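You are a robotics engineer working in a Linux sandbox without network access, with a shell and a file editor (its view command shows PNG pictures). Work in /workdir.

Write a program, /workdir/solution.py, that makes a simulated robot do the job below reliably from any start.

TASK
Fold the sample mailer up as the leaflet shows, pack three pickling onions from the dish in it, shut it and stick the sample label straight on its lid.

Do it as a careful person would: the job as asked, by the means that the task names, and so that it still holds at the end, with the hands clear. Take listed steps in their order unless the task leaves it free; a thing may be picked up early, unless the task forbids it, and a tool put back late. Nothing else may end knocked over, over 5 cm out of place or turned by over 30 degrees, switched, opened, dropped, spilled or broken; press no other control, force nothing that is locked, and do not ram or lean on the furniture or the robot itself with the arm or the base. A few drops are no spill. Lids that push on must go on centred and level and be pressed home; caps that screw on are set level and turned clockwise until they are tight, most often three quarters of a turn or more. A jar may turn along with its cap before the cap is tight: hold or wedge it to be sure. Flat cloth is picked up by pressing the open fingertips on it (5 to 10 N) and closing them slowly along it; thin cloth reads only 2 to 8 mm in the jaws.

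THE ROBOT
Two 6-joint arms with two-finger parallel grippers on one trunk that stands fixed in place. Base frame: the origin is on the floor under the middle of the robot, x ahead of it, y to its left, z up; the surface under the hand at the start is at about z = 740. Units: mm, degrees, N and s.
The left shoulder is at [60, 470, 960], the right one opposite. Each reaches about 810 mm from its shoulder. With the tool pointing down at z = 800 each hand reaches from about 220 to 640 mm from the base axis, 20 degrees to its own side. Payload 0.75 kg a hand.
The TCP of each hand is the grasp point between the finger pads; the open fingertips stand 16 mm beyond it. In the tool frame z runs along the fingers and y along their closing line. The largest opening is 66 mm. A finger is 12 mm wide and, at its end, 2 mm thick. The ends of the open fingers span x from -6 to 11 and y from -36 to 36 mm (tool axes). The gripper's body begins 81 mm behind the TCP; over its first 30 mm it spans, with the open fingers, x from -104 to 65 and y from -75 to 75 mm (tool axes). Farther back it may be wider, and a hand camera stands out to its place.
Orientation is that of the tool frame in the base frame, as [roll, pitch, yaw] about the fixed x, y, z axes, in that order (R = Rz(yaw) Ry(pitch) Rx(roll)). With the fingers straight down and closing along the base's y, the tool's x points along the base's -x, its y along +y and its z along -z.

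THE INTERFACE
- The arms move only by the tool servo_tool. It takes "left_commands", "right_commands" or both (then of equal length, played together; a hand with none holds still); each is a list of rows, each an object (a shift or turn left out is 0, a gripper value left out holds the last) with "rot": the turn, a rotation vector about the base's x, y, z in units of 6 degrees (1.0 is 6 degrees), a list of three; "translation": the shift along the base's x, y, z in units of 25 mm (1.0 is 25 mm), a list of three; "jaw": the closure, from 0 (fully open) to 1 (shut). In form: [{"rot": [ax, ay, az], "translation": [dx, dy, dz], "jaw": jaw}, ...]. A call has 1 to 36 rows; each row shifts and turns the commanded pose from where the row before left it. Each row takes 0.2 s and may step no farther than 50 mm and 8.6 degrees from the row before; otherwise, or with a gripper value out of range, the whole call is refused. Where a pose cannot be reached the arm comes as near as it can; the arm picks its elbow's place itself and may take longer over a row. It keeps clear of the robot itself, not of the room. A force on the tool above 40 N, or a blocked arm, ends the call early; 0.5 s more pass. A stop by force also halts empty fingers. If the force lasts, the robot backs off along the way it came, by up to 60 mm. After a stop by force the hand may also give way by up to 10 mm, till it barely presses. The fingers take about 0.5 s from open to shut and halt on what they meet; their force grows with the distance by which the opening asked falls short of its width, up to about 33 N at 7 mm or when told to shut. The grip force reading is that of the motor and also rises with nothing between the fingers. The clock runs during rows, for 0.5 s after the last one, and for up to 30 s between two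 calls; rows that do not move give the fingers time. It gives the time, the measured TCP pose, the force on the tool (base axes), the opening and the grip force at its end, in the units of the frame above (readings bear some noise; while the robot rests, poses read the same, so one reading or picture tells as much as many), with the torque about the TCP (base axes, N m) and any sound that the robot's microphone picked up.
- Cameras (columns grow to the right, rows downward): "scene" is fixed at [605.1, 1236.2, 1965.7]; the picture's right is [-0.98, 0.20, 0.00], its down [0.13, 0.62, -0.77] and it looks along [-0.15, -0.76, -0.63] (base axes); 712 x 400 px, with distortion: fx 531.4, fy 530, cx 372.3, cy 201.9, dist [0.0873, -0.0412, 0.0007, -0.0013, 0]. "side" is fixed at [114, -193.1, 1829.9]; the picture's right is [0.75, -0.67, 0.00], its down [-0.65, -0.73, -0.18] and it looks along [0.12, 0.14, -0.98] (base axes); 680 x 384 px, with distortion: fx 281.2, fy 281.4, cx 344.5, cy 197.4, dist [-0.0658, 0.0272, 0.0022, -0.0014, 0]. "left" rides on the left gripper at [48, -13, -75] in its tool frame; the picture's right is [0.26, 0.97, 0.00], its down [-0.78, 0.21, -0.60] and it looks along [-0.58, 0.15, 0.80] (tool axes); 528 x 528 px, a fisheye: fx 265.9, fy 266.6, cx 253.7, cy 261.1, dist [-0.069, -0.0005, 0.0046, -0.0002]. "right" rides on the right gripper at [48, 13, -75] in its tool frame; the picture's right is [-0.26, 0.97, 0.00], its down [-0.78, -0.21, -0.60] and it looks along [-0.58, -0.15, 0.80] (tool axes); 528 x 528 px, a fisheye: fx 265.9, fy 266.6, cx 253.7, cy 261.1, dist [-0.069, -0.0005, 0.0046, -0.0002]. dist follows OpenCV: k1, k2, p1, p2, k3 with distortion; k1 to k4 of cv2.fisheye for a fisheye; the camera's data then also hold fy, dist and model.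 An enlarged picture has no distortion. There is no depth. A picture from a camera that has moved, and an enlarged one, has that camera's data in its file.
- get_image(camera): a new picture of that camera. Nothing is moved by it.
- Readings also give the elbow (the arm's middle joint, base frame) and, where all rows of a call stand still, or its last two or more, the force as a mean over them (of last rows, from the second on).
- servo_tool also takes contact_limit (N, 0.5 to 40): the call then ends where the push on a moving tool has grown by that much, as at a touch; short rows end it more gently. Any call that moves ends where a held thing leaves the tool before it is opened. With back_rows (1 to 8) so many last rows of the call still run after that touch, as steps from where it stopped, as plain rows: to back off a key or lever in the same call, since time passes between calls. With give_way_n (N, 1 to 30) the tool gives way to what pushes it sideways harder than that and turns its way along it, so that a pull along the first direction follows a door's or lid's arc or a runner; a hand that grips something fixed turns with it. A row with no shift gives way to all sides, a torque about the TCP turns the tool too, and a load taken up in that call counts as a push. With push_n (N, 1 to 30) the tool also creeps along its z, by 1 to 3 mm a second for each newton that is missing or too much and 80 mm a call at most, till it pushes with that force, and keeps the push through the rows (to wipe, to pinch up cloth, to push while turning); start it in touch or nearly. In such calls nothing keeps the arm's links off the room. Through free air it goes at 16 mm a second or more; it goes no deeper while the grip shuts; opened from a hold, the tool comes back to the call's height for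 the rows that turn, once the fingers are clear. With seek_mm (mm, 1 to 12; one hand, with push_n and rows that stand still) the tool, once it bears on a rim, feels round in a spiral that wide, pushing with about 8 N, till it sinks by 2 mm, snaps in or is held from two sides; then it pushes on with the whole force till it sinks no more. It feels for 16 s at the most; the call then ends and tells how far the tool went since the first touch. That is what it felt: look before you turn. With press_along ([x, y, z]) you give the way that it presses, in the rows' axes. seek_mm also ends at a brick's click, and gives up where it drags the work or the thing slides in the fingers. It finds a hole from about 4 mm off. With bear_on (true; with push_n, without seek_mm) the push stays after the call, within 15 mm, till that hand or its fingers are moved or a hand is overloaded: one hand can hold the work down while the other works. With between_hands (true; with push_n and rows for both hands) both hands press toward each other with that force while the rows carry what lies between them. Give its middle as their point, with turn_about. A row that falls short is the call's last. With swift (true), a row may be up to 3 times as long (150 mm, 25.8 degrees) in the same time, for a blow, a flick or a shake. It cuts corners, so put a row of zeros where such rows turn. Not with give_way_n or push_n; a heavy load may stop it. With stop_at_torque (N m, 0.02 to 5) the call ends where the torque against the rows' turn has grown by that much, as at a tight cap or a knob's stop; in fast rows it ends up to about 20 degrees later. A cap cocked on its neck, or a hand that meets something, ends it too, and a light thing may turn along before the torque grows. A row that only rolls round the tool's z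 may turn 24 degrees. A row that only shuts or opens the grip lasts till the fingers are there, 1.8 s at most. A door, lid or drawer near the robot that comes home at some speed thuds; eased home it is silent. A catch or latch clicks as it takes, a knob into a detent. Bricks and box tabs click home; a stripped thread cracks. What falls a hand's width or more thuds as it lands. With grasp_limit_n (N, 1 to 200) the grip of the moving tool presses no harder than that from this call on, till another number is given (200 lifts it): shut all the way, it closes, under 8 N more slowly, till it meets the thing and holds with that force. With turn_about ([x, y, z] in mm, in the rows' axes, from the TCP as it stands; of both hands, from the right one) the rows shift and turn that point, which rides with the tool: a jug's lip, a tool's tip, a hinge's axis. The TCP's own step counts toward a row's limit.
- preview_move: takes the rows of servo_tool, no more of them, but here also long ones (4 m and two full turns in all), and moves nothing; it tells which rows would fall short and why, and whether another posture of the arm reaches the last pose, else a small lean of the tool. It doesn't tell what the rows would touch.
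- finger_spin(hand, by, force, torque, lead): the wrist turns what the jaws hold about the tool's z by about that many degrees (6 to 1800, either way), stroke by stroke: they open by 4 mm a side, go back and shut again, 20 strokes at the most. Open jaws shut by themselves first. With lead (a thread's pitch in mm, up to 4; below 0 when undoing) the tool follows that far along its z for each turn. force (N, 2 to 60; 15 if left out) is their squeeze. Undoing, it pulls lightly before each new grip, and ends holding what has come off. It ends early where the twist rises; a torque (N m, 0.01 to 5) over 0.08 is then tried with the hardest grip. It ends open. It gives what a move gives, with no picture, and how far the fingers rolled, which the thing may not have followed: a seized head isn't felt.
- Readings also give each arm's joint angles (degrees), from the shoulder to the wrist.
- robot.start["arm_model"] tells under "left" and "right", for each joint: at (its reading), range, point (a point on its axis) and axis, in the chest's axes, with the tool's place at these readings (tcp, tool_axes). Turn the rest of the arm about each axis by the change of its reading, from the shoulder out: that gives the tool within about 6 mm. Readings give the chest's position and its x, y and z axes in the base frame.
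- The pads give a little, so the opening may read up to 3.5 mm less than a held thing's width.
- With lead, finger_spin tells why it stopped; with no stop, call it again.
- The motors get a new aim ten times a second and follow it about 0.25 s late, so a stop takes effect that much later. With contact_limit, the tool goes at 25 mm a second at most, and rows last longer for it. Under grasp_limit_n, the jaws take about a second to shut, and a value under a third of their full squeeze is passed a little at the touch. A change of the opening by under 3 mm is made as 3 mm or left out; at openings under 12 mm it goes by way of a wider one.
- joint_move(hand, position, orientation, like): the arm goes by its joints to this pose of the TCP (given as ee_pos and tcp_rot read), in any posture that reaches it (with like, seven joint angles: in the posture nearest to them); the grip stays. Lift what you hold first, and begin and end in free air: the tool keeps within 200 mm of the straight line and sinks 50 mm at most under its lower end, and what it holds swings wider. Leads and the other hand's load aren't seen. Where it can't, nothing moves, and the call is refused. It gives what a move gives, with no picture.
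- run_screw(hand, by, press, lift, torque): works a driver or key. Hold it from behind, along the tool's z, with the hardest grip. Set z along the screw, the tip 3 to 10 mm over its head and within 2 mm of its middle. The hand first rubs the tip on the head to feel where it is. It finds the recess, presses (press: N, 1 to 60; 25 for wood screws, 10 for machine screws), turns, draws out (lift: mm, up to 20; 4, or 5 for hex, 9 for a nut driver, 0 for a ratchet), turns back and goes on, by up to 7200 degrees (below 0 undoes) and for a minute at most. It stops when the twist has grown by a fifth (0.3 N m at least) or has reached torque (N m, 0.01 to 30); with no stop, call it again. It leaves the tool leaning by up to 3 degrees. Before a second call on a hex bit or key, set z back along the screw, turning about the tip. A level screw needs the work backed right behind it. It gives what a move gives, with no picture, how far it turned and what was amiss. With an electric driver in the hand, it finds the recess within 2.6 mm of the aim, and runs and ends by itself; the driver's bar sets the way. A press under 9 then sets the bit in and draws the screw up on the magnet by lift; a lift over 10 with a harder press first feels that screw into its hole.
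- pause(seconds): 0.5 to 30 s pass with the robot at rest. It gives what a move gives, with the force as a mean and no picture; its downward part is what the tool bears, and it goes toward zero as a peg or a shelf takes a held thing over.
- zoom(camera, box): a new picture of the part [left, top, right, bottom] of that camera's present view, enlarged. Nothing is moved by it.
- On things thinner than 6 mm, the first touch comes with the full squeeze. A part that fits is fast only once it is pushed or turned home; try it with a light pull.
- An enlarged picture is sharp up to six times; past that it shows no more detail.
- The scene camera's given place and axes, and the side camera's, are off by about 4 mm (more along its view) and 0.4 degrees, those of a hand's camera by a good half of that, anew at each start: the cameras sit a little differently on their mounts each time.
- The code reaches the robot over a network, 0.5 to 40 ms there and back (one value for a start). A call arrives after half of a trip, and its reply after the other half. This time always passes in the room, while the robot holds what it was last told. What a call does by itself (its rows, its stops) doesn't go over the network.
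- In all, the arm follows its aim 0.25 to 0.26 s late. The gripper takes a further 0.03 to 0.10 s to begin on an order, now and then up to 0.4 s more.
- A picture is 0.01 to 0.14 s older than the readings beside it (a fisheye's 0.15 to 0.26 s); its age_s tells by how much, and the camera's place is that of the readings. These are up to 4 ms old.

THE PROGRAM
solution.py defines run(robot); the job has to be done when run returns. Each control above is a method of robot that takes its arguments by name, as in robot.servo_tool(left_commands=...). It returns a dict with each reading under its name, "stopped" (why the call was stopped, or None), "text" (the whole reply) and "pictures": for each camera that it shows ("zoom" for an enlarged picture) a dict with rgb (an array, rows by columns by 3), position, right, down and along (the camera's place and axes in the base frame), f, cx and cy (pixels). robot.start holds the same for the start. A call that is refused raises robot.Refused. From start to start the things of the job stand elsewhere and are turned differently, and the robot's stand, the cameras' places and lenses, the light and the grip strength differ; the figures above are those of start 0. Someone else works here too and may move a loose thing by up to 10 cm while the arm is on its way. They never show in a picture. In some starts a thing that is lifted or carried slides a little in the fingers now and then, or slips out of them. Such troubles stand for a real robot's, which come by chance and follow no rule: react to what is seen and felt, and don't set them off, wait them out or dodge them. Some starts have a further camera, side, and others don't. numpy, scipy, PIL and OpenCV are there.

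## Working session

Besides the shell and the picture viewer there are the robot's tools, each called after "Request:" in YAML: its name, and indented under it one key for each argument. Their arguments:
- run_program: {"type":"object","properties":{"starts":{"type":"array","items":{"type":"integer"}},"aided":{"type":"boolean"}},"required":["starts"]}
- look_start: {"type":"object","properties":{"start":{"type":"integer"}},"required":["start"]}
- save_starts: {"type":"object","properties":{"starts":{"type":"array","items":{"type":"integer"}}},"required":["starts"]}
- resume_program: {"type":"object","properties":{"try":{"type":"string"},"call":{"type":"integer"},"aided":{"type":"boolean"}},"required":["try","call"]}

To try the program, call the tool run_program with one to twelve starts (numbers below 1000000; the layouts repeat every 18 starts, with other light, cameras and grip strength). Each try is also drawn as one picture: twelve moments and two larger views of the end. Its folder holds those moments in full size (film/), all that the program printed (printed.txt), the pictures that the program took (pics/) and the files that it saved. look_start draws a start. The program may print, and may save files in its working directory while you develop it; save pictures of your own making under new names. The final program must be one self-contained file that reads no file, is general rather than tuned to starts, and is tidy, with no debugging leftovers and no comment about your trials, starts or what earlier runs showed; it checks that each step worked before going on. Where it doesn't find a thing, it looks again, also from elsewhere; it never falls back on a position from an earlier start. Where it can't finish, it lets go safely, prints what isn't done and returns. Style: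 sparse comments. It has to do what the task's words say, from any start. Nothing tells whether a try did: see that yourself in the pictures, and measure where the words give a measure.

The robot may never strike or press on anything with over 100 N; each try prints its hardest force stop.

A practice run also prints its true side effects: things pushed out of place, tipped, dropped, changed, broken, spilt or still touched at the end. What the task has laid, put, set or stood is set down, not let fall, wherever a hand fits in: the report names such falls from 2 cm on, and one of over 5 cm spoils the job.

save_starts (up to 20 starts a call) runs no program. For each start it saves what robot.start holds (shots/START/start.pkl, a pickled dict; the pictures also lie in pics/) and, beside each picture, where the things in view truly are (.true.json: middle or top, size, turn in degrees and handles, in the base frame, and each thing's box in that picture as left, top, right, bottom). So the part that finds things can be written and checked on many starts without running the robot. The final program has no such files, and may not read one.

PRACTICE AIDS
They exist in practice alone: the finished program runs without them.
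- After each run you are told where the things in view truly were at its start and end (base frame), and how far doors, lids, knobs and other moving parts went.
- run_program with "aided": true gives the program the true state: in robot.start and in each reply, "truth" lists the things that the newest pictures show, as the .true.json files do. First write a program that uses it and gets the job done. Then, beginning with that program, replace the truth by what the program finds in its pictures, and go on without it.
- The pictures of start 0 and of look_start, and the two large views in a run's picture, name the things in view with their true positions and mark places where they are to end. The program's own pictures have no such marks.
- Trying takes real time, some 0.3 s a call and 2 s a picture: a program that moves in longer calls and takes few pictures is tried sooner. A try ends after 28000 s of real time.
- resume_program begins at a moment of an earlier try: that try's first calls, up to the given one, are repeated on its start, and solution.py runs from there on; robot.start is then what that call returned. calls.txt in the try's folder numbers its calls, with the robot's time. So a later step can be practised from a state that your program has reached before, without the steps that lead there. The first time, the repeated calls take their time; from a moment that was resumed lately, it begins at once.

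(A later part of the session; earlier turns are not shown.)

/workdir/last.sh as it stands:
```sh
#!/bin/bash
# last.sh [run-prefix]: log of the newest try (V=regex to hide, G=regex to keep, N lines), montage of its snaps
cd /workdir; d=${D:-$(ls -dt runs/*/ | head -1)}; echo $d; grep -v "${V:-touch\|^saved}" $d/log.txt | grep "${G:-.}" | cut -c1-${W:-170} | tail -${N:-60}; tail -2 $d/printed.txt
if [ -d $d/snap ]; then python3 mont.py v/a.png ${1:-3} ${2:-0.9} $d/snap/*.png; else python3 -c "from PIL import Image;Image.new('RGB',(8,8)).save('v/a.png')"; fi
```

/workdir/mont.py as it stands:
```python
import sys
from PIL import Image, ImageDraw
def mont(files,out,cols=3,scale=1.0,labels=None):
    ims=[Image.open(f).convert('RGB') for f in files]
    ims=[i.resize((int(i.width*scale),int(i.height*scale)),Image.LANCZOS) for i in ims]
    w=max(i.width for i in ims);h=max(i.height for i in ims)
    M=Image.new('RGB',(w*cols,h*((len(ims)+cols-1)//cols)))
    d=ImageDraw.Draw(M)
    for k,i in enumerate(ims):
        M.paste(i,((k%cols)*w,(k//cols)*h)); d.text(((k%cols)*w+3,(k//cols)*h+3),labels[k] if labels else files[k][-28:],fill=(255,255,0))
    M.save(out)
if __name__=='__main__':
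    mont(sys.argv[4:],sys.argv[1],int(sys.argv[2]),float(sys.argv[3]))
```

Request:
run_program:
  starts: [7,19,31,40,63,88]
  aided: true

```text
start 7: the program ran to its end; ended at 1193 s after 968 calls; force stops 11, the hardest at 43 N; side effects: none; picture: runs/117_start7/film.png
truly, at the start (base frame, mm): sample mailer middle [338.0, -23.0, 741.0], turned -60.0 degrees; pickling onion middle [272.0, 278.0, 764.0], turned -90.0 degrees; sample mailer inside top [341.0, -21.0, 743.0], turned -60.0 degrees; pickling onion middle [348.0, 272.0, 765.0], turned -90.0 degrees; pickling onion middle [424.0, 277.0, 763.0], turned -90.0 degrees; sample label middle [338.0, -425.0, 815.0], turned -69.0 degrees; sample mailer front wall middle [261.0, -67.0, 741.0], turned to 0.0 degrees (shut 90.0, open 0.0); sample mailer right outer wall middle [403.0, -136.0, 741.0], turned to -0.0 degrees (shut 90.0, open 0.0); sample mailer right front ear middle [322.0, -170.0, 741.0], turned to -0.0 degrees (shut 90.0, open 0.0); dish middle [348.0, 277.0, 749.0], turned -90.0 degrees; sample mailer right wall top middle [421.0, -167.0, 741.0], turned to 0.0 degrees (shut 90.0, open 0.0); sample mailer left back ear middle [353.0, 125.0, 741.0], turned to 0.0 degrees (shut 90.0, open 0.0); sample mailer left lid wing middle [435.0, 162.0, 741.0], turned to 0.0 degrees (shut 90.0, open 0.0); sample mailer back wall middle [415.0, 22.0, 741.0], turned to -0.0 degrees (shut 90.0, open 0.0); sample mailer right back ear middle [473.0, -83.0, 741.0], turned to 0.0 degrees (shut 90.0, open 0.0); sample mailer right inner wall middle [439.0, -198.0, 741.0], turned to 0.0 degrees (shut 90.0, open 0.0)
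truly, at the end (base frame, mm): sample mailer middle [386.0, -54.0, 741.0], turned -94.0 degrees; pickling onion middle [272.0, 278.0, 764.0], turned -90.0 degrees; sample mailer inside top [390.0, -55.0, 743.0], turned -94.0 degrees; pickling onion middle [348.0, 272.0, 765.0], turned -90.0 degrees; pickling onion middle [424.0, 277.0, 763.0], turned -90.0 degrees; sample label middle [338.0, -425.0, 815.0], turned -69.0 degrees; sample mailer left wall top middle [396.0, 85.0, 796.0], turned to 20.3 degrees (shut 90.0, open 0.0); sample mailer right inner wall middle [372.0, -256.0, 742.0], turned to -0.1 degrees (shut 90.0, open 0.0); label feeder middle [374.0, -411.0, 777.0], turned -69.0 degrees; sample mailer left inner wall middle [394.0, 58.0, 815.0], turned to 78.6 degrees (shut 90.0, open 0.0); sample mailer left lid wing middle [457.0, 52.0, 861.0], turned to 7.4 degrees (shut 90.0, open 0.0); dish middle [348.0, 277.0, 749.0], turned -90.0 degrees; sample mailer right wall top middle [375.0, -221.0, 742.0], turned to 0.5 degrees (shut 90.0, open 0.0); sample mailer right lid wing middle [444.0, -170.0, 861.0], turned to 1.3 degrees (shut 90.0, open 0.0); sample mailer left outer wall middle [395.0, 64.0, 767.0], turned to 51.5 degrees (shut 90.0, open 0.0); sample mailer left front ear middle [362.0, 44.0, 773.0], turned to 87.5 degrees (shut 90.0, open 0.0)
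truly, parts that move: sample mailer front wall turns from 90 (shut) to 0 (open) degrees: 0 at the start, 0 to 154.2 on the way, 89.5 at the end; sample mailer right outer wall turns from 90 (shut) to 0 (open) degrees: -0 at the start, -0.1 to 1.4 on the way, 0.2 at the end; sample mailer right front ear turns from 90 (shut) to 0 (open) degrees: -0 at the start, -49.2 to 162.7 on the way, 88 at the end; sample mailer right wall top turns from 90 (shut) to 0 (open) degrees: 0 at the start, 0 to 1.1 on the way, 0.5 at the end; sample mailer left back ear turns from 90 (shut) to 0 (open) degrees: 0 at the start, -56.9 to 161.4 on the way, 86.8 at the end; sample mailer left lid wing turns from 90 (shut) to 0 (open) degrees: 0 at the start, 0 to 8.3 on the way, 7.4 at the end; sample mailer back wall turns from 90 (shut) to 0 (open) degrees: -0 at the start, -0 to 92.4 on the way, 85.1 at the end; sample mailer right back ear turns from 90 (shut) to 0 (open) degrees: 0 at the start, -56.9 to 158.8 on the way, 85.1 at the end
Not done: folding the mailer, packing the onions, shutting the lid, sticking on the label (it did not hold).

start 19: the program ran to its end; ended at 1072 s after 923 calls; force stops 0; side effects: none; picture: runs/117_start19/film.png
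truly, at the start (base frame, mm): sample mailer middle [336.0, -58.0, 741.0], turned -59.0 degrees; pickling onion middle [351.0, 286.0, 763.0], turned 78.0 degrees; sample mailer inside top [339.0, -56.0, 743.0], turned -59.0 degrees; pickling onion middle [499.0, 254.0, 764.0], turned 78.0 degrees; pickling onion middle [426.0, 275.0, 765.0], turned 78.0 degrees; sample label middle [302.0, -378.0, 815.0], turned -74.0 degrees; sample mailer front wall middle [259.0, -103.0, 741.0], turned to 0.0 degrees (shut 90.0, open 0.0); sample mailer left inner wall middle [233.0, 116.0, 741.0], turned to 0.0 degrees (shut 90.0, open 0.0); sample mailer left wall top middle [251.0, 85.0, 741.0], turned to 0.0 degrees (shut 90.0, open 0.0); sample mailer left front ear middle [199.0, 0.0, 741.0], turned to -0.0 degrees (shut 90.0, open 0.0); sample mailer left outer wall middle [269.0, 55.0, 741.0], turned to -0.0 degrees (shut 90.0, open 0.0); sample mailer left back ear middle [350.0, 90.0, 741.0], turned to 0.0 degrees (shut 90.0, open 0.0); sample mailer right front ear middle [322.0, -206.0, 741.0], turned to -0.0 degrees (shut 90.0, open 0.0); sample mailer back wall middle [412.0, -12.0, 741.0], turned to -0.0 degrees (shut 90.0, open 0.0); sample mailer right outer wall middle [403.0, -171.0, 741.0], turned to -0.0 degrees (shut 90.0, open 0.0); sample mailer left lid wing middle [431.0, 128.0, 741.0], turned to 0.0 degrees (shut 90.0, open 0.0)
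truly, at the end (base frame, mm): sample mailer middle [368.0, -37.0, 741.0], turned -90.0 degrees; pickling onion middle [375.0, 11.0, 763.0], turned 6.0 degrees; sample mailer inside top [372.0, -38.0, 743.0], turned -90.0 degrees; pickling onion middle [381.0, -91.0, 764.0], turned 1.0 degrees; pickling onion middle [393.0, -37.0, 762.0], turned 2.0 degrees; sample label middle [302.0, -384.0, 815.0], turned -78.0 degrees; label feeder middle [340.0, -377.0, 777.0], turned -78.0 degrees; sample mailer right lid wing middle [425.0, -149.0, 862.0], turned to 0.3 degrees (shut 90.0, open 0.0); sample mailer left lid wing middle [426.0, 73.0, 862.0], turned to 1.0 degrees (shut 90.0, open 0.0); dish middle [425.0, 275.0, 749.0], turned 78.0 degrees; sample mailer right wall top middle [367.0, -133.0, 806.0], turned to 94.8 degrees (shut 90.0, open 0.0); sample mailer left wall top middle [369.0, 58.0, 806.0], turned to 92.8 degrees (shut 90.0, open 0.0); sample mailer right outer wall middle [367.0, -136.0, 774.0], turned to 89.6 degrees (shut 90.0, open 0.0); sample mailer left outer wall middle [369.0, 61.0, 774.0], turned to 89.6 degrees (shut 90.0, open 0.0); sample mailer right inner wall middle [368.0, -129.0, 774.0], turned to 84.6 degrees (shut 90.0, open 0.0); sample mailer left inner wall middle [369.0, 54.0, 774.0], turned to 86.6 degrees (shut 90.0, open 0.0)
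truly, parts that move: sample mailer front wall turns from 90 (shut) to 0 (open) degrees: 0 at the start, 0 to 153.1 on the way, 89.3 at the end; sample mailer left inner wall turns from 90 (shut) to 0 (open) degrees: 0 at the start, 0 to 108.7 on the way, 86.6 at the end; sample mailer left wall top turns from 90 (shut) to 0 (open) degrees: 0 at the start, -0.8 to 99.3 on the way, 92.8 at the end; sample mailer left front ear turns from 90 (shut) to 0 (open) degrees: -0 at the start, -51.2 to 163.5 on the way, 89.5 at the end; sample mailer left outer wall turns from 90 (shut) to 0 (open) degrees: -0 at the start, -0.1 to 90.4 on the way, 89.6 at the end; sample mailer left back ear turns from 90 (shut) to 0 (open) degrees: 0 at the start, -44.5 to 158.3 on the way, 89.5 at the end; sample mailer right front ear turns from 90 (shut) to 0 (open) degrees: -0 at the start, -46.3 to 165.6 on the way, 89.5 at the end; sample mailer back wall turns from 90 (shut) to 0 (open) degrees: -0 at the start, -0 to 92.2 on the way, 89.4 at the end
Not done: packing the onions, shutting the lid, sticking on the label (no more onions are to be seen).

start 31: the program ran to its end; ended at 1081 s after 863 calls; force stops 4, the hardest at 40 N; side effects: none; picture: runs/117_start31/film.png
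truly, at the start (base frame, mm): sample mailer middle [324.0, -72.0, 741.0], turned -81.0 degrees; pickling onion middle [346.0, 261.0, 765.0], turned -86.0 degrees; sample mailer inside top [328.0, -72.0, 743.0], turned -81.0 degrees; pickling onion middle [271.0, 261.0, 764.0], turned -86.0 degrees; pickling onion middle [422.0, 270.0, 763.0], turned -86.0 degrees; sample label middle [254.0, -446.0, 815.0], turned -94.0 degrees; dish middle [346.0, 265.0, 749.0], turned -86.0 degrees; sample mailer left inner wall middle [291.0, 127.0, 741.0], turned to 0.0 degrees (shut 90.0, open 0.0); sample mailer right outer wall middle [345.0, -202.0, 741.0], turned to -0.0 degrees (shut 90.0, open 0.0); sample mailer left wall top middle [297.0, 92.0, 741.0], turned to 0.0 degrees (shut 90.0, open 0.0); sample mailer right front ear middle [257.0, -205.0, 741.0], turned to -0.0 degrees (shut 90.0, open 0.0); sample mailer front wall middle [236.0, -87.0, 741.0], turned to 0.0 degrees (shut 90.0, open 0.0); sample mailer left back ear middle [391.0, 60.0, 741.0], turned to 0.0 degrees (shut 90.0, open 0.0); sample mailer right wall top middle [351.0, -237.0, 741.0], turned to 0.0 degrees (shut 90.0, open 0.0); sample mailer right back ear middle [430.0, -177.0, 741.0], turned to 0.0 degrees (shut 90.0, open 0.0); sample mailer left outer wall middle [302.0, 57.0, 741.0], turned to -0.0 degrees (shut 90.0, open 0.0)
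truly, at the end (base frame, mm): sample mailer middle [391.0, -60.0, 741.0], turned -95.0 degrees; pickling onion middle [346.0, 261.0, 765.0], turned -86.0 degrees; sample mailer inside top [395.0, -61.0, 743.0], turned -95.0 degrees; pickling onion middle [271.0, 261.0, 764.0], turned -86.0 degrees; pickling onion middle [422.0, 270.0, 763.0], turned -86.0 degrees; sample label middle [254.0, -446.0, 815.0], turned -94.0 degrees; sample mailer left wall top middle [404.0, 78.0, 796.0], turned to 37.6 degrees (shut 90.0, open 0.0); sample mailer right inner wall middle [372.0, -261.0, 742.0], turned to -0.1 degrees (shut 90.0, open 0.0); sample mailer left inner wall middle [401.0, 48.0, 810.0], turned to 70.6 degrees (shut 90.0, open 0.0); dish middle [346.0, 265.0, 749.0], turned -86.0 degrees; sample mailer right lid wing middle [442.0, -177.0, 862.0], turned to -1.2 degrees (shut 90.0, open 0.0); sample mailer left lid wing middle [459.0, 45.0, 862.0], turned to 5.9 degrees (shut 90.0, open 0.0); sample mailer right wall top middle [376.0, -226.0, 742.0], turned to 0.6 degrees (shut 90.0, open 0.0); sample mailer left outer wall middle [402.0, 58.0, 767.0], turned to 51.2 degrees (shut 90.0, open 0.0); label feeder middle [292.0, -449.0, 777.0], turned -94.0 degrees; sample mailer right outer wall middle [379.0, -191.0, 742.0], turned to 0.0 degrees (shut 90.0, open 0.0)
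truly, parts that move: sample mailer left inner wall turns from 90 (shut) to 0 (open) degrees: 0 at the start, 0 to 118.7 on the way, 70.6 at the end; sample mailer right outer wall turns from 90 (shut) to 0 (open) degrees: -0 at the start, -0.1 to 1 on the way, 0 at the end; sample mailer left wall top turns from 90 (shut) to 0 (open) degrees: 0 at the start, -0.7 to 70.4 on the way, 37.6 at the end; sample mailer right front ear turns from 90 (shut) to 0 (open) degrees: -0 at the start, -46.3 to 161.1 on the way, 87 at the end; sample mailer front wall turns from 90 (shut) to 0 (open) degrees: 0 at the start, 0 to 153.5 on the way, 89.3 at the end; sample mailer left back ear turns from 90 (shut) to 0 (open) degrees: 0 at the start, -57.4 to 160.7 on the way, 86.9 at the end; sample mailer right wall top turns from 90 (shut) to 0 (open) degrees: 0 at the start, 0 to 1.2 on the way, 0.6 at the end; sample mailer right back ear turns from 90 (shut) to 0 (open) degrees: 0 at the start, -57.4 to 160.1 on the way, 86.2 at the end
Not done: folding the mailer, packing the onions, shutting the lid, sticking on the label (it did not hold).

start 40: the program ran to its end; ended at 1057 s after 936 calls; force stops 5, the hardest at 48 N; side effects: none; picture: runs/117_start40/film.png
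truly, at the start (base frame, mm): sample mailer middle [253.0, -23.0, 741.0], turned -101.0 degrees; pickling onion middle [357.0, 408.0, 764.0], turned 164.0 degrees; sample mailer inside top [257.0, -23.0, 743.0], turned -101.0 degrees; pickling onion middle [313.0, 262.0, 763.0], turned 164.0 degrees; pickling onion middle [330.0, 337.0, 765.0], turned 164.0 degrees; sample label middle [316.0, -431.0, 815.0], turned -84.0 degrees; sample mailer back wall middle [341.0, -39.0, 741.0], turned to -0.0 degrees (shut 90.0, open 0.0); dish middle [335.0, 335.0, 749.0], turned 164.0 degrees; sample mailer left back ear middle [361.0, 79.0, 741.0], turned to 0.0 degrees (shut 90.0, open 0.0); sample mailer front wall middle [166.0, -6.0, 741.0], turned to 0.0 degrees (shut 90.0, open 0.0); sample mailer left outer wall middle [277.0, 106.0, 741.0], turned to -0.0 degrees (shut 90.0, open 0.0); sample mailer right back ear middle [317.0, -157.0, 741.0], turned to 0.0 degrees (shut 90.0, open 0.0); sample mailer lid middle [427.0, -55.0, 741.0], turned to -0.0 degrees (shut 90.0, open 0.0); sample mailer right outer wall middle [229.0, -151.0, 741.0], turned to -0.0 degrees (shut 90.0, open 0.0); sample mailer left wall top middle [284.0, 141.0, 741.0], turned to 0.0 degrees (shut 90.0, open 0.0); sample mailer left front ear middle [189.0, 111.0, 741.0], turned to -0.0 degrees (shut 90.0, open 0.0)
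truly, at the end (base frame, mm): sample mailer middle [400.0, -64.0, 741.0], turned -96.0 degrees; pickling onion middle [357.0, 408.0, 764.0], turned 164.0 degrees; sample mailer inside top [404.0, -64.0, 743.0], turned -96.0 degrees; pickling onion middle [313.0, 262.0, 763.0], turned 164.0 degrees; pickling onion middle [330.0, 337.0, 765.0], turned 164.0 degrees; sample label middle [316.0, -431.0, 815.0], turned -84.0 degrees; sample mailer left wall top middle [416.0, 76.0, 795.0], turned to 16.8 degrees (shut 90.0, open 0.0); sample mailer left inner wall middle [413.0, 52.0, 816.0], turned to 77.3 degrees (shut 90.0, open 0.0); sample mailer right inner wall middle [377.0, -265.0, 742.0], turned to -0.1 degrees (shut 90.0, open 0.0); label feeder middle [354.0, -428.0, 777.0], turned -84.0 degrees; sample mailer left lid wing middle [478.0, 39.0, 861.0], turned to 1.2 degrees (shut 90.0, open 0.0); sample mailer right lid wing middle [453.0, -182.0, 861.0], turned to 1.2 degrees (shut 90.0, open 0.0); sample mailer right wall top middle [381.0, -230.0, 742.0], turned to 0.9 degrees (shut 90.0, open 0.0); sample mailer left outer wall middle [413.0, 54.0, 767.0], turned to 50.3 degrees (shut 90.0, open 0.0); sample mailer left front ear middle [379.0, 35.0, 773.0], turned to 87.9 degrees (shut 90.0, open 0.0); sample mailer right outer wall middle [385.0, -194.0, 741.0], turned to -0.0 degrees (shut 90.0, open 0.0)
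truly, parts that move: sample mailer back wall turns from 90 (shut) to 0 (open) degrees: -0 at the start, -0 to 94.1 on the way, 85.5 at the end; sample mailer left back ear turns from 90 (shut) to 0 (open) degrees: 0 at the start, -45 to 159 on the way, 86.6 at the end; sample mailer front wall turns from 90 (shut) to 0 (open) degrees: 0 at the start, 0 to 154.3 on the way, 88.9 at the end; sample mailer left outer wall turns from 90 (shut) to 0 (open) degrees: -0 at the start, -0.1 to 90.4 on the way, 50.3 at the end; sample mailer right back ear turns from 90 (shut) to 0 (open) degrees: 0 at the start, -45 to 159.8 on the way, 86.2 at the end; sample mailer lid turns from 90 (shut) to 0 (open) degrees: -0 at the start, -0.9 to 6.6 on the way, -0.3 at the end; sample mailer right outer wall turns from 90 (shut) to 0 (open) degrees: -0 at the start, -0.1 to 1.4 on the way, -0 at the end; sample mailer left wall top turns from 90 (shut) to 0 (open) degrees: 0 at the start, -13.4 to 98.4 on the way, 16.8 at the end
Not done: folding the mailer, packing the onions, shutting the lid, sticking on the label (the mailer won't slide to where it can be worked on).

start 63: the program ran to its end; ended at 52 s after 56 calls; force stops 0; side effects: none; picture: runs/117_start63/film.png
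truly, at the start (base frame, mm): sample mailer middle [274.0, -52.0, 741.0], turned -61.0 degrees; pickling onion middle [382.0, 271.0, 765.0], turned -108.0 degrees; sample mailer inside top [277.0, -50.0, 743.0], turned -61.0 degrees; pickling onion middle [312.0, 300.0, 764.0], turned -108.0 degrees; pickling onion middle [456.0, 251.0, 763.0], turned -108.0 degrees; sample label middle [395.0, -406.0, 815.0], turned -113.0 degrees; sample mailer left lid wing middle [374.0, 131.0, 741.0], turned to 0.0 degrees (shut 90.0, open 0.0); sample mailer left back ear middle [292.0, 96.0, 741.0], turned to 0.0 degrees (shut 90.0, open 0.0); sample mailer front wall middle [196.0, -95.0, 741.0], turned to 0.0 degrees (shut 90.0, open 0.0); sample mailer back wall middle [352.0, -8.0, 741.0], turned to -0.0 degrees (shut 90.0, open 0.0); sample mailer right outer wall middle [337.0, -166.0, 741.0], turned to -0.0 degrees (shut 90.0, open 0.0); dish middle [384.0, 275.0, 749.0], turned -108.0 degrees; sample mailer right front ear middle [255.0, -199.0, 741.0], turned to -0.0 degrees (shut 90.0, open 0.0); sample mailer left wall top middle [193.0, 94.0, 741.0], turned to 0.0 degrees (shut 90.0, open 0.0); sample mailer left outer wall middle [210.0, 63.0, 741.0], turned to -0.0 degrees (shut 90.0, open 0.0); sample mailer left inner wall middle [176.0, 125.0, 741.0], turned to 0.0 degrees (shut 90.0, open 0.0)
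truly, at the end (base frame, mm): sample mailer middle [274.0, -52.0, 741.0], turned -61.0 degrees; pickling onion middle [382.0, 271.0, 765.0], turned -108.0 degrees; sample mailer inside top [277.0, -50.0, 743.0], turned -61.0 degrees; pickling onion middle [312.0, 300.0, 764.0], turned -108.0 degrees; pickling onion middle [456.0, 251.0, 763.0], turned -108.0 degrees; sample label middle [395.0, -406.0, 815.0], turned -113.0 degrees; sample mailer left inner wall middle [176.0, 125.0, 741.0], turned to 0.0 degrees (shut 90.0, open 0.0); sample mailer right inner wall middle [372.0, -228.0, 741.0], turned to 0.0 degrees (shut 90.0, open 0.0); sample mailer left wall top middle [193.0, 94.0, 741.0], turned to 0.0 degrees (shut 90.0, open 0.0); sample mailer right wall top middle [355.0, -198.0, 741.0], turned to 0.0 degrees (shut 90.0, open 0.0); sample mailer left outer wall middle [210.0, 63.0, 741.0], turned to -0.0 degrees (shut 90.0, open 0.0); sample mailer right outer wall middle [337.0, -166.0, 741.0], turned to -0.0 degrees (shut 90.0, open 0.0); label feeder middle [430.0, -420.0, 777.0], turned -113.0 degrees; sample mailer left front ear middle [139.0, 11.0, 741.0], turned to -0.0 degrees (shut 90.0, open 0.0); sample mailer right front ear middle [255.0, -199.0, 741.0], turned to -0.0 degrees (shut 90.0, open 0.0); sample mailer right back ear middle [409.0, -114.0, 741.0], turned to 0.0 degrees (shut 90.0, open 0.0)
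truly, parts that move: sample mailer left lid wing turns from 90 (shut) to 0 (open) degrees: 0 at the start, 0 to 0 on the way, 0 at the end; sample mailer left back ear turns from 90 (shut) to 0 (open) degrees: 0 at the start, 0 to 0 on the way, 0 at the end; sample mailer front wall turns from 90 (shut) to 0 (open) degrees: 0 at the start, 0 to 0 on the way, 0 at the end; sample mailer back wall turns from 90 (shut) to 0 (open) degrees: -0 at the start, -0 to -0 on the way, -0 at the end; sample mailer right outer wall turns from 90 (shut) to 0 (open) degrees: -0 at the start, -0 to -0 on the way, -0 at the end; sample mailer right front ear turns from 90 (shut) to 0 (open) degrees: -0 at the start, -0 to -0 on the way, -0 at the end; sample mailer left wall top turns from 90 (shut) to 0 (open) degrees: 0 at the start, 0 to 0 on the way, 0 at the end; sample mailer left outer wall turns from 90 (shut) to 0 (open) degrees: -0 at the start, -0 to -0 on the way, -0 at the end
Not done: folding the mailer, packing the onions, shutting the lid, sticking on the label (there is no label on the feeder).

start 88: the program ran to its end; ended at 475 s after 398 calls; force stops 4, the hardest at 42 N; side effects: none; picture: runs/117_start88/film.png
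truly, at the start (base frame, mm): sample mailer middle [251.0, -28.0, 741.0], turned -77.0 degrees; pickling onion middle [300.0, 266.0, 763.0], turned 99.0 degrees; sample mailer inside top [255.0, -27.0, 743.0], turned -77.0 degrees; pickling onion middle [374.0, 282.0, 765.0], turned 99.0 degrees; pickling onion middle [450.0, 288.0, 764.0], turned 99.0 degrees; sample label middle [319.0, -439.0, 815.0], turned -66.0 degrees; dish middle [375.0, 277.0, 749.0], turned 99.0 degrees; sample mailer left lid wing middle [397.0, 121.0, 741.0], turned to 0.0 degrees (shut 90.0, open 0.0); sample mailer left back ear middle [308.0, 109.0, 741.0], turned to 0.0 degrees (shut 90.0, open 0.0); sample mailer back wall middle [338.0, -7.0, 741.0], turned to -0.0 degrees (shut 90.0, open 0.0); sample mailer left inner wall middle [204.0, 169.0, 741.0], turned to 0.0 degrees (shut 90.0, open 0.0); sample mailer left wall top middle [212.0, 134.0, 741.0], turned to 0.0 degrees (shut 90.0, open 0.0); sample mailer left outer wall middle [220.0, 99.0, 741.0], turned to -0.0 degrees (shut 90.0, open 0.0); sample mailer right outer wall middle [281.0, -155.0, 741.0], turned to -0.0 degrees (shut 90.0, open 0.0); sample mailer right back ear middle [364.0, -124.0, 741.0], turned to 0.0 degrees (shut 90.0, open 0.0); sample mailer front wall middle [165.0, -49.0, 741.0], turned to 0.0 degrees (shut 90.0, open 0.0)
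truly, at the end (base frame, mm): sample mailer middle [379.0, -69.0, 741.0], turned -90.0 degrees; pickling onion middle [300.0, 266.0, 763.0], turned 99.0 degrees; sample mailer inside top [383.0, -69.0, 743.0], turned -90.0 degrees; pickling onion middle [374.0, 282.0, 765.0], turned 99.0 degrees; pickling onion middle [450.0, 288.0, 764.0], turned 99.0 degrees; sample label middle [319.0, -439.0, 815.0], turned -66.0 degrees; label feeder middle [354.0, -424.0, 777.0], turned -66.0 degrees; sample mailer left inner wall middle [380.0, 133.0, 742.0], turned to 0.1 degrees (shut 90.0, open 0.0); sample mailer right inner wall middle [379.0, -271.0, 742.0], turned to -0.0 degrees (shut 90.0, open 0.0); sample mailer left wall top middle [379.0, 98.0, 742.0], turned to 0.3 degrees (shut 90.0, open 0.0); dish middle [375.0, 277.0, 749.0], turned 99.0 degrees; sample mailer right wall top middle [379.0, -236.0, 742.0], turned to 0.5 degrees (shut 90.0, open 0.0); sample mailer right lid wing middle [449.0, -180.0, 861.0], turned to -1.6 degrees (shut 90.0, open 0.0); sample mailer left lid wing middle [449.0, 42.0, 861.0], turned to 0.1 degrees (shut 90.0, open 0.0); sample mailer right front ear middle [306.0, -188.0, 769.0], turned to -16.8 degrees (shut 90.0, open 0.0); sample mailer left front ear middle [306.0, 50.0, 769.0], turned to -17.2 degrees (shut 90.0, open 0.0)
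truly, parts that move: sample mailer left lid wing turns from 90 (shut) to 0 (open) degrees: 0 at the start, 0 to 0.1 on the way, 0.1 at the end; sample mailer left back ear turns from 90 (shut) to 0 (open) degrees: 0 at the start, -46.8 to 0.1 on the way, -23.3 at the end; sample mailer back wall turns from 90 (shut) to 0 (open) degrees: -0 at the start, -0 to 92.5 on the way, 83.7 at the end; sample mailer left inner wall turns from 90 (shut) to 0 (open) degrees: 0 at the start, 0 to 0.8 on the way, 0.1 at the end; sample mailer left wall top turns from 90 (shut) to 0 (open) degrees: 0 at the start, -0.8 to 0.9 on the way, 0.3 at the end; sample mailer left outer wall turns from 90 (shut) to 0 (open) degrees: -0 at the start, -0.1 to 0.1 on the way, 0 at the end; sample mailer right outer wall turns from 90 (shut) to 0 (open) degrees: -0 at the start, -0.1 to 1.4 on the way, 0.1 at the end; sample mailer right back ear turns from 90 (shut) to 0 (open) degrees: 0 at the start, -46.8 to 0 on the way, -23.3 at the end
Not done: folding the mailer, packing the onions, shutting the lid, sticking on the label (a hand met something on its way: stopped in row 3 (left hand): the force on the tool passed its limit at 40 N (the readings are from after the stop); the commanded pose is now the measured one).
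```

```bash
cd /workdir; for s in 7 19 31 40 63 88; do grep -h "TIMES" runs/117_start$s/log.txt; done; D=runs/117_start7 V="touch\|^saved\|^    " N=220 W=150 ./last.sh | head -200
```

```text
TIMES 1468 cpu 78 {'servo_tool': (703, 1211), 'get_image': (136, 96), 'zoom': (118, 69), 'pause': (6, 12)}
TIMES 1303 cpu 73 {'servo_tool': (598, 1004), 'get_image': (198, 143), 'zoom': (114, 69), 'pause': (8, 15)}
TIMES 1299 cpu 72 {'servo_tool': (622, 1065), 'get_image': (124, 88), 'zoom': (106, 62), 'pause': (6, 11)}
TIMES 1288 cpu 79 {'servo_tool': (647, 1005), 'get_image': (148, 108), 'zoom': (130, 79), 'pause': (6, 12)}
TIMES 67 cpu 9 {'servo_tool': (23, 32), 'get_image': (24, 18), 'zoom': (4, 2)}
TIMES 538 cpu 38 {'servo_tool': (264, 403), 'get_image': (74, 58), 'zoom': (54, 32), 'pause': (1, 2)}
runs/117_start7
changed 0.0000
calib [342.2 -23.4 -60.1] 2574.2 2.1 (338.0, -23.0, 741.0, -60.0, 0) [-0.4 -0.2  0.5  1.  -2.3  1.7 -2.1  1.   1.7 -0.2 -0.2 -0. ] [-0.5 -0.2 -0.3  2.
onions [array([277.7, 277.4, 763. ]), array([429.7, 275.7, 763. ]), array([353.7, 277. , 763. ])]
label [ 342. -424.   21.] 0.8
look1 survey [342 -23 -60] err [ 3.9 -0.3  0. ] sup 603
== 1 raise_back
bring back [295.  -19.9 -90. ] [8.  7.6 4. ]
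look2 confirm [342 -23 -60] err [ 4.2 -0.1 -0. ] sup 525
look3 bring [300 -26 -87] err [4.7 0.1 0.2] sup 656
bring back [295.  -19.9 -90. ] [8.  7.6 4. ]
look4 confirm [300 -26 -87] err [ 5.  -0.2  0.2] sup 582
look5 lift_back [302 -26 -86] err [ 5.6 -0.8 -0.3] sup 510 wingR=9/8~1
look6 confirm [300 -24 -86] err [ 5.5 -0.3 -0. ] sup 529
look7 lift_back [298 -20 -86] err [ 5.8  0.  -0.2] sup 507 back=38/37~0
look8 confirm [297 -20 -86] err [ 4.8 -0.1 -0.2] sup 448
over w6 backearR0 l2 b37 at [292, -21, -86] 
look9 attempt [296 -20 -86] err [ 4.5 -0.5 -0.2] sup 412 back=59/nan~0 backearR=-0/0~2 backearL=-1/nan~3
== 2 raise_front
bring front [380.  -32.9 -90. ] [ 8.  19.6  4. ]
look10 confirm [296 -21 -86] err [ 4.2 -0.8 -0.2] sup 314
look11 bring [390 -35 -89] err [ 4.  -0.6 -0.5] sup 618
bring front [380.  -32.9 -90. ] [ 8.  19.6  4. ]
look12 confirm [390 -35 -90] err [ 4.3 -1.3 -0.5] sup 527
look13 bring [378 -30 -90] err [ 4.8 -0.4  0.2] sup 639
bring front [380.  -32.9 -90. ] [ 8.  19.6  4. ]
look14 confirm [378 -31 -90] err [ 4.9 -0.9  0.2] sup 559
look15 rock [379 -31 -90] err [ 2.8 -1.   0. ] sup 536 back=37/52~0 tilt=15/15~0
under f0 b52 at [376, -30, -90] r:table 12
released f0 b52 at [375, -30, -90] r:table 12
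pressed f9 b52 frontearR18 at [372, -27, -90] r:table 11
look16 lift_front [377 -28 -90] err [ 5.1 -1.2 -0.2] sup 341 front=15/9~2 back=47/52~0 frontearR=21/18~7
bear 165 152.4 30.2
over f152 b51 frontearR-40 at [375, -24, -91] hands 38
look17 attempt [378 -23 -91] err [ 4.3 -1.   0.2] sup 589 front=84/nan~1 back=50/nan~0 frontearR=-19/-18~2 frontearL=-20/-20~2
== 3 raise_front
bring front [380.  -32.9 -90. ] [ 8.  19.6  4. ]
look18 confirm [379 -24 -91] err [ 4.6 -1.7  0.1] sup 476
bear 177 156.9 30.3
over f154 b51 frontearR-49 at [374, -23, -91] hands 29
look19 attempt [377 -21 -91] err [ 4.1 -0.8  0.2] sup 595 front=89/nan~1 back=50/nan~0 frontearR=-24/-24~2 frontearL=-27/-27~2
== 4 square_back
bring front [380.  -32.9 -90. ] [ 8.  19.6  4. ]
look20 confirm [377 -21 -91] err [ 4.1 -0.8  0.2] sup 505
bear 168 151.5 32.3
over w2 backearR-38 l-1 b51 at [373, -21, -91] 
look21 attempt [376 -18 -91] err [ 4.1 -0.4  0.4] sup 475 back=84/nan~0 backearR=-17/nan~2 wingR=6/6~2 backearL=-18/nan~2
== 5 square_back
bring front [380.  -32.9 -90. ] [ 8.  19.6  4. ]
look22 confirm [376 -18 -91] err [ 4.1 -0.2  0.4] sup 395
bear 168 156.0 25.6
over w-2 backearR-57 l-1 b51 at [372, -19, -91] 
look23 attempt [375 -17 -90] err [ 3.9 -0.9 -0.4] sup 362 back=89/nan~0 backearR=-25/nan~3 wingR=3/1~2 backearL=-28/nan~2
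== 6 earsL
bring earsL [380.  -45.8 -90. ] [ 8.  24.2  4. ]
look24 confirm [375 -17 -90] err [ 4.  -0.5 -0.4] sup 284
look25 bring [383 -47 -91] err [ 4.5 -0.4 -0.1] sup 473
bring earsL [380.  -45.8 -90. ] [ 8.  24.2  4. ]
look26 confirm [383 -49 -91] err [ 4.8 -1.9 -0.1] sup 352
frontearL frontearL161 f78 b88 at [379, -47, -91] l:lump-wingL 9 r:cam-lid 10
look27 ear [384 -48 -91] err [ 4.7 -1.3 -0. ] sup 291 front=78/78~1 frontearL=86/88~4
backearL backearL161 f78 b85 at [379, -47, -91] l:cam-frontearL 5
look28 ear [383 -49 -91] err [ 3.8 -1.6 -0.2] sup 239 back=84/85~0 backearL=85/88~5
look29 attempt [380 -50 -91] err [ 4.3 -0.1 -0.3] sup 521 front=76/nan~1 back=84/nan~0 backearL=86/nan~4 frontearL=85/nan~4
== 7 earsR
bring earsR [380.  -26.9 -90. ] [ 8.  13.6  4. ]
look30 confirm [380 -51 -91] err [ 3.8 -1.  -0.3] sup 291
look31 bring [380 -23 -89] err [ 4.2 -0.4 -0.4] sup 539
bring earsR [380.  -26.9 -90. ] [ 8.  13.6  4. ]
look32 confirm [380 -24 -89] err [ 4.  -0.8 -0.4] sup 402
frontearR frontearR163 f77 b84 at [376, -24, -89] 
look33 ear [381 -25 -89] err [ 4.7 -0.8 -0.4] sup 321 front=78/77~1 frontearR=87/89~4
backearR backearR159 f77 b83 at [376, -24, -89] r:cam-frontearR 7
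look34 ear [380 -24 -89] err [ 4.5 -0.5 -0.4] sup 304 back=83/83~0 backearR=84/86~8
look35 attempt [378 -21 -89] err [ 4.6 -0.4 -0.3] sup 506 front=75/nan~1 back=82/nan~0 backearR=98/nan~8 frontearR=86/nan~5
== 8 side_wallL
bring sideL [380.  -50.6 -90. ] [ 8.  19.4  4. ]
look36 confirm [378 -22 -89] err [ 4.6 -0.9 -0.3] sup 292 backearR=98/86
look37 bring [382 -51 -90] err [ 4.5 -0.5 -0.5] sup 503
bring sideL [380.  -50.6 -90. ] [ 8.  19.4  4. ]
look38 confirm [382 -51 -91] err [ 4.5 -1.2 -0.5] sup 375 backearR=98/86
look39 loosen [383 -52 -91] err [ 4.  -0.9  0.1] sup 230 backearR=98/86 topL=1/4~5 innerL=36/34~5
swept o-0 t11 i58 at [379, -51, -91] 
look40 loosen [383 -52 -91] err [ 4.2 -0.7 -0. ] sup 218 front=75/77~1 back=82/83~0 backearR=98/86 outerL=29/nan~1 innerL=34/34~3
nudged f92 b83 at [379, -51, -91] hands 38
nudged f91 b92 at [379, -52, -91] l:cam-innerL 4 r:cam-lid -4
out o28 t5 i34 f91 b92 at [379, -52, -91] r:cam-lid -4
up o90 t5 i32 f91 b78 at [381, -53, -92] 
break o87 t63 i64 f91 b78 at [381, -53, -92] 
wide o89 t57 i91 f91 b78 at [381, -53, -92] hands 32
pinch 22 o90 t53 i112 f89 b79 at [380, -53, -92] hands 32
pinch 11 o90 t54 i122 f89 b80 at [379, -52, -91] hands 28
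drag 10 [-4.5  2.6 17. ] o90 t57 i122 f89 b80 at [379, -52, -91] hands 29
eased 26 o90 t50 i119 f88 b80 at [379, -52, -91] hands 31
off o51 t32 i70 f88 b81 at [379, -52, -91] 
up o79 t37 i80 f88 b80 at [379, -52, -91] 
ridge [-1.1 -1.5  0.4] [-2.2  3.2 11.5] o81 t36 i82 f88 b81 at [379, -52, -91] 
ridge [ 1.5 -1.3  0.7] [-2.4  1.6 18.9] o85 t26 i95 f88 b81 at [379, -52, -91] 
ridge [ 1.8 -1.3  0.7] [-2.4  1.2 20.4] o85 t26 i97 f88 b82 at [379, -52, -91] 
STOP stopped in row 12 (left hand): the force on the tool passed its limit 
wide o91 t20 i100 f88 b89 at [380, -53, -92] l:lump-tuck 9 r:cam-lid -0
STOP stopped in row 4 (left hand): the force on the tool passed its limit a
pinch 27 o90 t41 i104 f88 b88 at [384, -58, -93] l:lump-tuck 4 r:cam-wingR -3 hands 39
pinch 10 o90 t56 i122 f88 b88 at [384, -58, -93] l:lump-tuck 9 r:cam-wingR -3 hands 30
drag 10 [-4.2  4.8 26.1] o90 t58 i120 f88 b88 at [384, -58, -93] l:lump-tuck 8 r:cam-lid -3 hands 30
eased 27 o90 t53 i118 f83 b88 at [384, -58, -93] l:lump-lid 10 r:cam-wingR -3 hands 34
off o52 t31 i72 f83 b88 at [384, -58, -93] r:cam-wingR -3
up o77 t34 i76 f83 b88 at [384, -58, -93] r:cam-wingR -2
ridge [ 0.5 -2.2  1.3] [-4.5  3.6 10.5] o76 t36 i80 f83 b88 at [384, -58, -93] r:cam-wingR -2
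ridge [ 1.7 -2.   2.3] [-3.   1.6 17.6] o78 t36 i81 f84 b88 at [384, -58, -93] r:cam-wingR -2
ridge [ 1.7 -2.2  2.6] [-2.2  1.9 21.6] o78 t35 i84 f84 b88 at [384, -58, -93] r:cam-wingR -2
STOP stopped in row 12 (left hand): the force on the tool passed its limit 
wide o87 t7 i108 f92 b88 at [386, -59, -93] l:lump-tuck 7 r:cam-lid -3
STOP stopped in row 3 (left hand): the force on the tool passed its limit a
pinch 44 o88 t-6 i122 f92 b88 at [388, -60, -94] l:lump-tuck 5 r:cam-wingR -6
pinch 44 o88 t-0 i118 f92 b88 at [388, -61, -94] l:lump-tuck 7 r:cam-wingR -6 hands 33
STOP stopped in row 3 (left hand): the force on the tool passed its limit a
drag 44 [ 0.4  1.1 -1.8] o88 t1 i118 f92 b88 at [388, -61, -94] l:lump-tuck 8 r:cam-lid -5 hands 33
eased 38 o89 t-5 i126 f92 b88 at [388, -61, -94] l:lump-tuck 7 r:cam-lid -5 hands 39
off o52 t14 i73 f91 b88 at [385, -55, -93] r:cam-lid -2
up o79 t23 i92 f91 b88 at [385, -55, -93] r:cam-lid -2
ridge [-2.2 -2.1  0.1] [-3.4  4.8 11.4] o79 t26 i97 f91 b88 at [385, -55, -93] r:cam-lid -2
ridge [-1.4 -1.9  0.5] [-4.9  5.2 20.2] o81 t26 i99 f91 b88 at [385, -55, -93] r:cam-lid -2
ridge [-1.  -2.2  0.9] [-2.5  2.6 22.9] o82 t24 i102 f91 b88 at [385, -55, -93] r:cam-lid -2
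look41 attempt [390 -56 -93] err [ 5.  -0.2 -0.3] sup 293 front=88/nan~1 back=88/nan~0 outerL=48/52~1 topL=87/14~6 innerL=-1/73~7 wingL=0/8
== 9 side_wallL
bring sideL [380.  -50.6 -90. ] [ 8.  19.4  4. ]
look42 confirm [390 -57 -93] err [ 5.2 -0.7 -0.3] sup 199 backearR=98/85 topL=87/14 innerL=-1/73
look43 bring [390 -53 -93] err [ 4.5  0.  -0.4] sup 330 topL=87/14 innerL=-1/73 wingL=0/8
bring sideL [380.  -50.6 -90. ] [ 8.  19.4  4. ]
look44 confirm [391 -54 -93] err [ 5.  -0.6 -0.5] sup 207 backearR=98/85 topL=86/14 innerL=-1/73
look45 bring [390 -52 -94] err [ 4.6 -0.2 -0.9] sup 334 topL=86/14 innerL=-1/73 wingL=0/8
bring sideL [380.  -50.6 -90. ] [ 8.  19.4  4. ]
look46 confirm [390 -53 -94] err [ 4.8 -1.3 -1. ] sup 164 backearR=98/85
up o87 t24 i94 f91 b87 at [385, -51, -93] 
ridge [-1.  -2.  -2.3] [-0.4  1.8  9.5] o85 t22 i110 f91 b87 at [385, -51, -93] 
ridge [-0.7 -1.9 -1. ] [-0.3 -1.8 15.6] o85 t25 i109 f91 b87 at [385, -51, -93] 
ridge [-0.4 -2.  -0.5] [-2.  -1.4 20.6] o85 t26 i108 f91 b87 at [385, -51, -93] 
STOP stopped in row 13 (left hand): the force on the tool passed its limit 
wide o86 t24 i114 f91 b90 at [387, -53, -94] r:cam-lid 6 hands 38
pinch 20 o90 t37 i129 f91 b90 at [387, -53, -94] l:lump-tuck 11 r:cam-lid 6 hands 33
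pinch 11 o90 t52 i125 f91 b90 at [385, -52, -93] r:cam-lid 7 hands 27
drag 9 [-2.9  4.2 18.1] o90 t58 i121 f91 b90 at [385, -52, -93] l:lump-tuck 11 r:cam-lid 7 hands 27
eased 27 o90 t41 i120 f91 b90 at [386, -52, -93] r:cam-lid 7 hands 28
off o52 t24 i75 f91 b90 at [386, -52, -93] r:cam-lid 7
up o86 t30 i88 f91 b90 at [386, -52, -93] r:cam-lid 7
ridge [-1.1 -2.1 -1.3] [-2.   3.8 10.4] o83 t34 i96 f91 b90 at [386, -52, -93] r:cam-lid 7
ridge [ 0.4 -2.  -0.7] [-0.8 -0.1 16.9] o85 t35 i100 f91 b90 at [386, -52, -93] r:cam-lid 7
ridge [ 0.5 -2.1  0.2] [ 1.9 -1.7 20.3] o85 t35 i100 f91 b90 at [386, -52, -93] r:cam-lid 7
STOP stopped in row 11 (left hand): the force on the tool passed its limit 
wide o83 t4 i118 f91 b92 at [388, -54, -95] r:cam-lid 1
STOP stopped in row 3 (left hand): the force on the tool passed its limit a
pinch 42 o84 t-1 i126 f91 b92 at [391, -56, -96] l:lump-tuck 9 r:cam-lid -1
pinch 41 o85 t3 i126 f91 b92 at [391, -56, -96] l:lump-tuck 2 r:cam-lid -0 hands 31
STOP stopped in row 3 (left hand): the force on the tool passed its limit a
drag 40 [-1.8  4.5 -0.9] o86 t6 i125 f91 b91 at [391, -56, -96] l:lump-tuck 3 r:cam-lid 1 hands 30
eased 34 o87 t-2 i135 f91 b90 at [391, -56, -96] l:lump-tuck 5 r:cam-lid 2 hands 37
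off o52 t17 i78 f91 b90 at [387, -53, -94] r:cam-lid 6
up o84 t26 i99 f91 b90 at [387, -53, -94] r:cam-lid 7
ridge [ 0.  -2.2 -2. ] [-3.4  2.5 12.8] o84 t27 i103 f91 b90 at [387, -53, -94] r:cam-lid 7
ridge [ 0.7 -2.  -1.2] [ 2.9 -3.3 15.2] o85 t28 i106 f91 b90 at [387, -53, -94] r:cam-lid 7
ridge [ 0.8 -2.2 -0.7] [-3.   0.6 23.2] o85 t28 i106 f91 b90 at [387, -53, -94] r:cam-lid 7
look47 attempt [392 -54 -94] err [5.2 0.3 0. ] sup 300 front=88/nan~1 back=88/nan~0 outerL=50/52~1 topL=88/16~7 innerL=7/78~7 wingL=0/7
== 10 side_wallL
bring sideL [380.  -50.6 -90. ] [ 8.  19.4  4. ]
look48 confirm [392 -54 -94] err [5.3 0.1 0. ] sup 194 backearR=98/85 topL=88/16 innerL=7/78
look49 bring [392 -51 -94] err [ 4.6  0.2 -0.2] sup 322 topL=88/16 innerL=7/78 wingL=0/7
bring sideL [380.  -50.6 -90. ] [ 8.  19.4  4. ]
look50 confirm [392 -51 -94] err [ 5.  -0.3 -0.3] sup 204 backearR=98/85 topL=88/16 innerL=6/78
look51 bring [391 -51 -94] err [ 5.2  0.1 -0.4] sup 325 topL=87/16 innerL=6/78 wingL=0/7
bring sideL [380.  -50.6 -90. ] [ 8.  19.4  4. ]
look52 confirm [391 -51 -94] err [ 5.1 -0.  -0.3] sup 202 backearR=98/85 topL=87/16 innerL=6/78
look53 bring [393 -48 -94] err [ 5.3 -0.4 -0.2] sup 327 topL=87/16 innerL=6/78 wingL=0/7
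bring sideL [380.  -50.6 -90. ] [ 8.  19.4  4. ]
look54 confirm [394 -49 -94] err [ 5.7 -0.7 -0.2] sup 207 backearR=98/85 topL=87/16 innerL=6/78
look55 bring [389 -52 -94] err [4.8 0.5 0.1] sup 329 topL=87/16 innerL=6/78 wingL=0/7
bring sideL [380.  -50.6 -90. ] [ 8.  19.4  4. ]
look56 confirm [389 -54 -94] err [ 5.3 -0.8 -0.1] sup 167 backearR=98/85
up o86 t23 i93 f91 b89 at [385, -52, -94] r:cam-lid 8
ridge [-1.6 -1.1 -1.2] [-3.7  3.4 10.6] o83 t27 i102 f91 b89 at [385, -52, -94] r:cam-lid 8
ridge [-1.  -1.  -0.7] [-1.4  0.8 16.4] o84 t27 i105 f91 b89 at [385, -52, -94] r:cam-lid 8
ridge [-0.8 -1.1 -0.4] [-0.8 -0.9 20.8] o85 t28 i107 f91 b89 at [385, -52, -94] r:cam-lid 8
wide o88 t29 i116 f91 b89 at [385, -52, -94] l:lump-wingL 12 r:cam-lid 8 hands 29
pinch 20 o90 t42 i128 f91 b89 at [385, -52, -94] r:cam-lid 8 hands 30
pinch 9 o90 t55 i124 f91 b89 at [385, -51, -93] r:cam-lid 8 hands 26
drag 9 [-3.2  3.7 19.5] o90 t59 i120 f91 b89 at [385, -51, -93] r:cam-lid 8 hands 27
eased 27 o90 t43 i121 f91 b89 at [385, -51, -93] r:cam-lid 8 hands 25
off o90 t25 i78 f91 b89 at [385, -51, -93] r:cam-lid 8
up o84 t32 i92 f91 b89 at [385, -51, -93] r:cam-lid 8
ridge [-1.9 -2.2 -1. ] [-1.5  3.7  9.9] o83 t33 i96 f91 b89 at [385, -51, -93] r:cam-lid 8
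ridge [-1.3 -2.4 -0.9] [-0.2  0.5 15.6] o84 t34 i100 f91 b89 at [385, -51, -93] r:cam-lid 8
ridge [ 0.3 -2.3 -0.9] [-3.1  2.9 22.9] o85 t35 i101 f91 b89 at [385, -51, -93] r:cam-lid 8
STOP stopped in row 12 (left hand): the force on the tool passed its limit 
wide o84 t15 i114 f91 b91 at [386, -53, -94] r:cam-wingR 2
STOP stopped in row 3 (left hand): the force on the tool passed its limit a
pinch 40 o87 t-0 i133 f91 b90 at [388, -54, -95] l:lump-tuck 8 r:cam-lid 1 hands 34
pinch 37 o88 t7 i131 f91 b89 at [388, -54, -95] r:cam-lid 3 hands 26
STOP stopped in row 3 (left hand): the held thing left the tool; the comman
drag 15 [ 3.6 -7.3  9.3] o90 t49 i124 f90 b85 at [387, -52, -94] r:cam-lid 11 hands 28
eased 27 o90 t45 i126 f90 b85 at [387, -52, -94] r:cam-lid 11 hands 32
```

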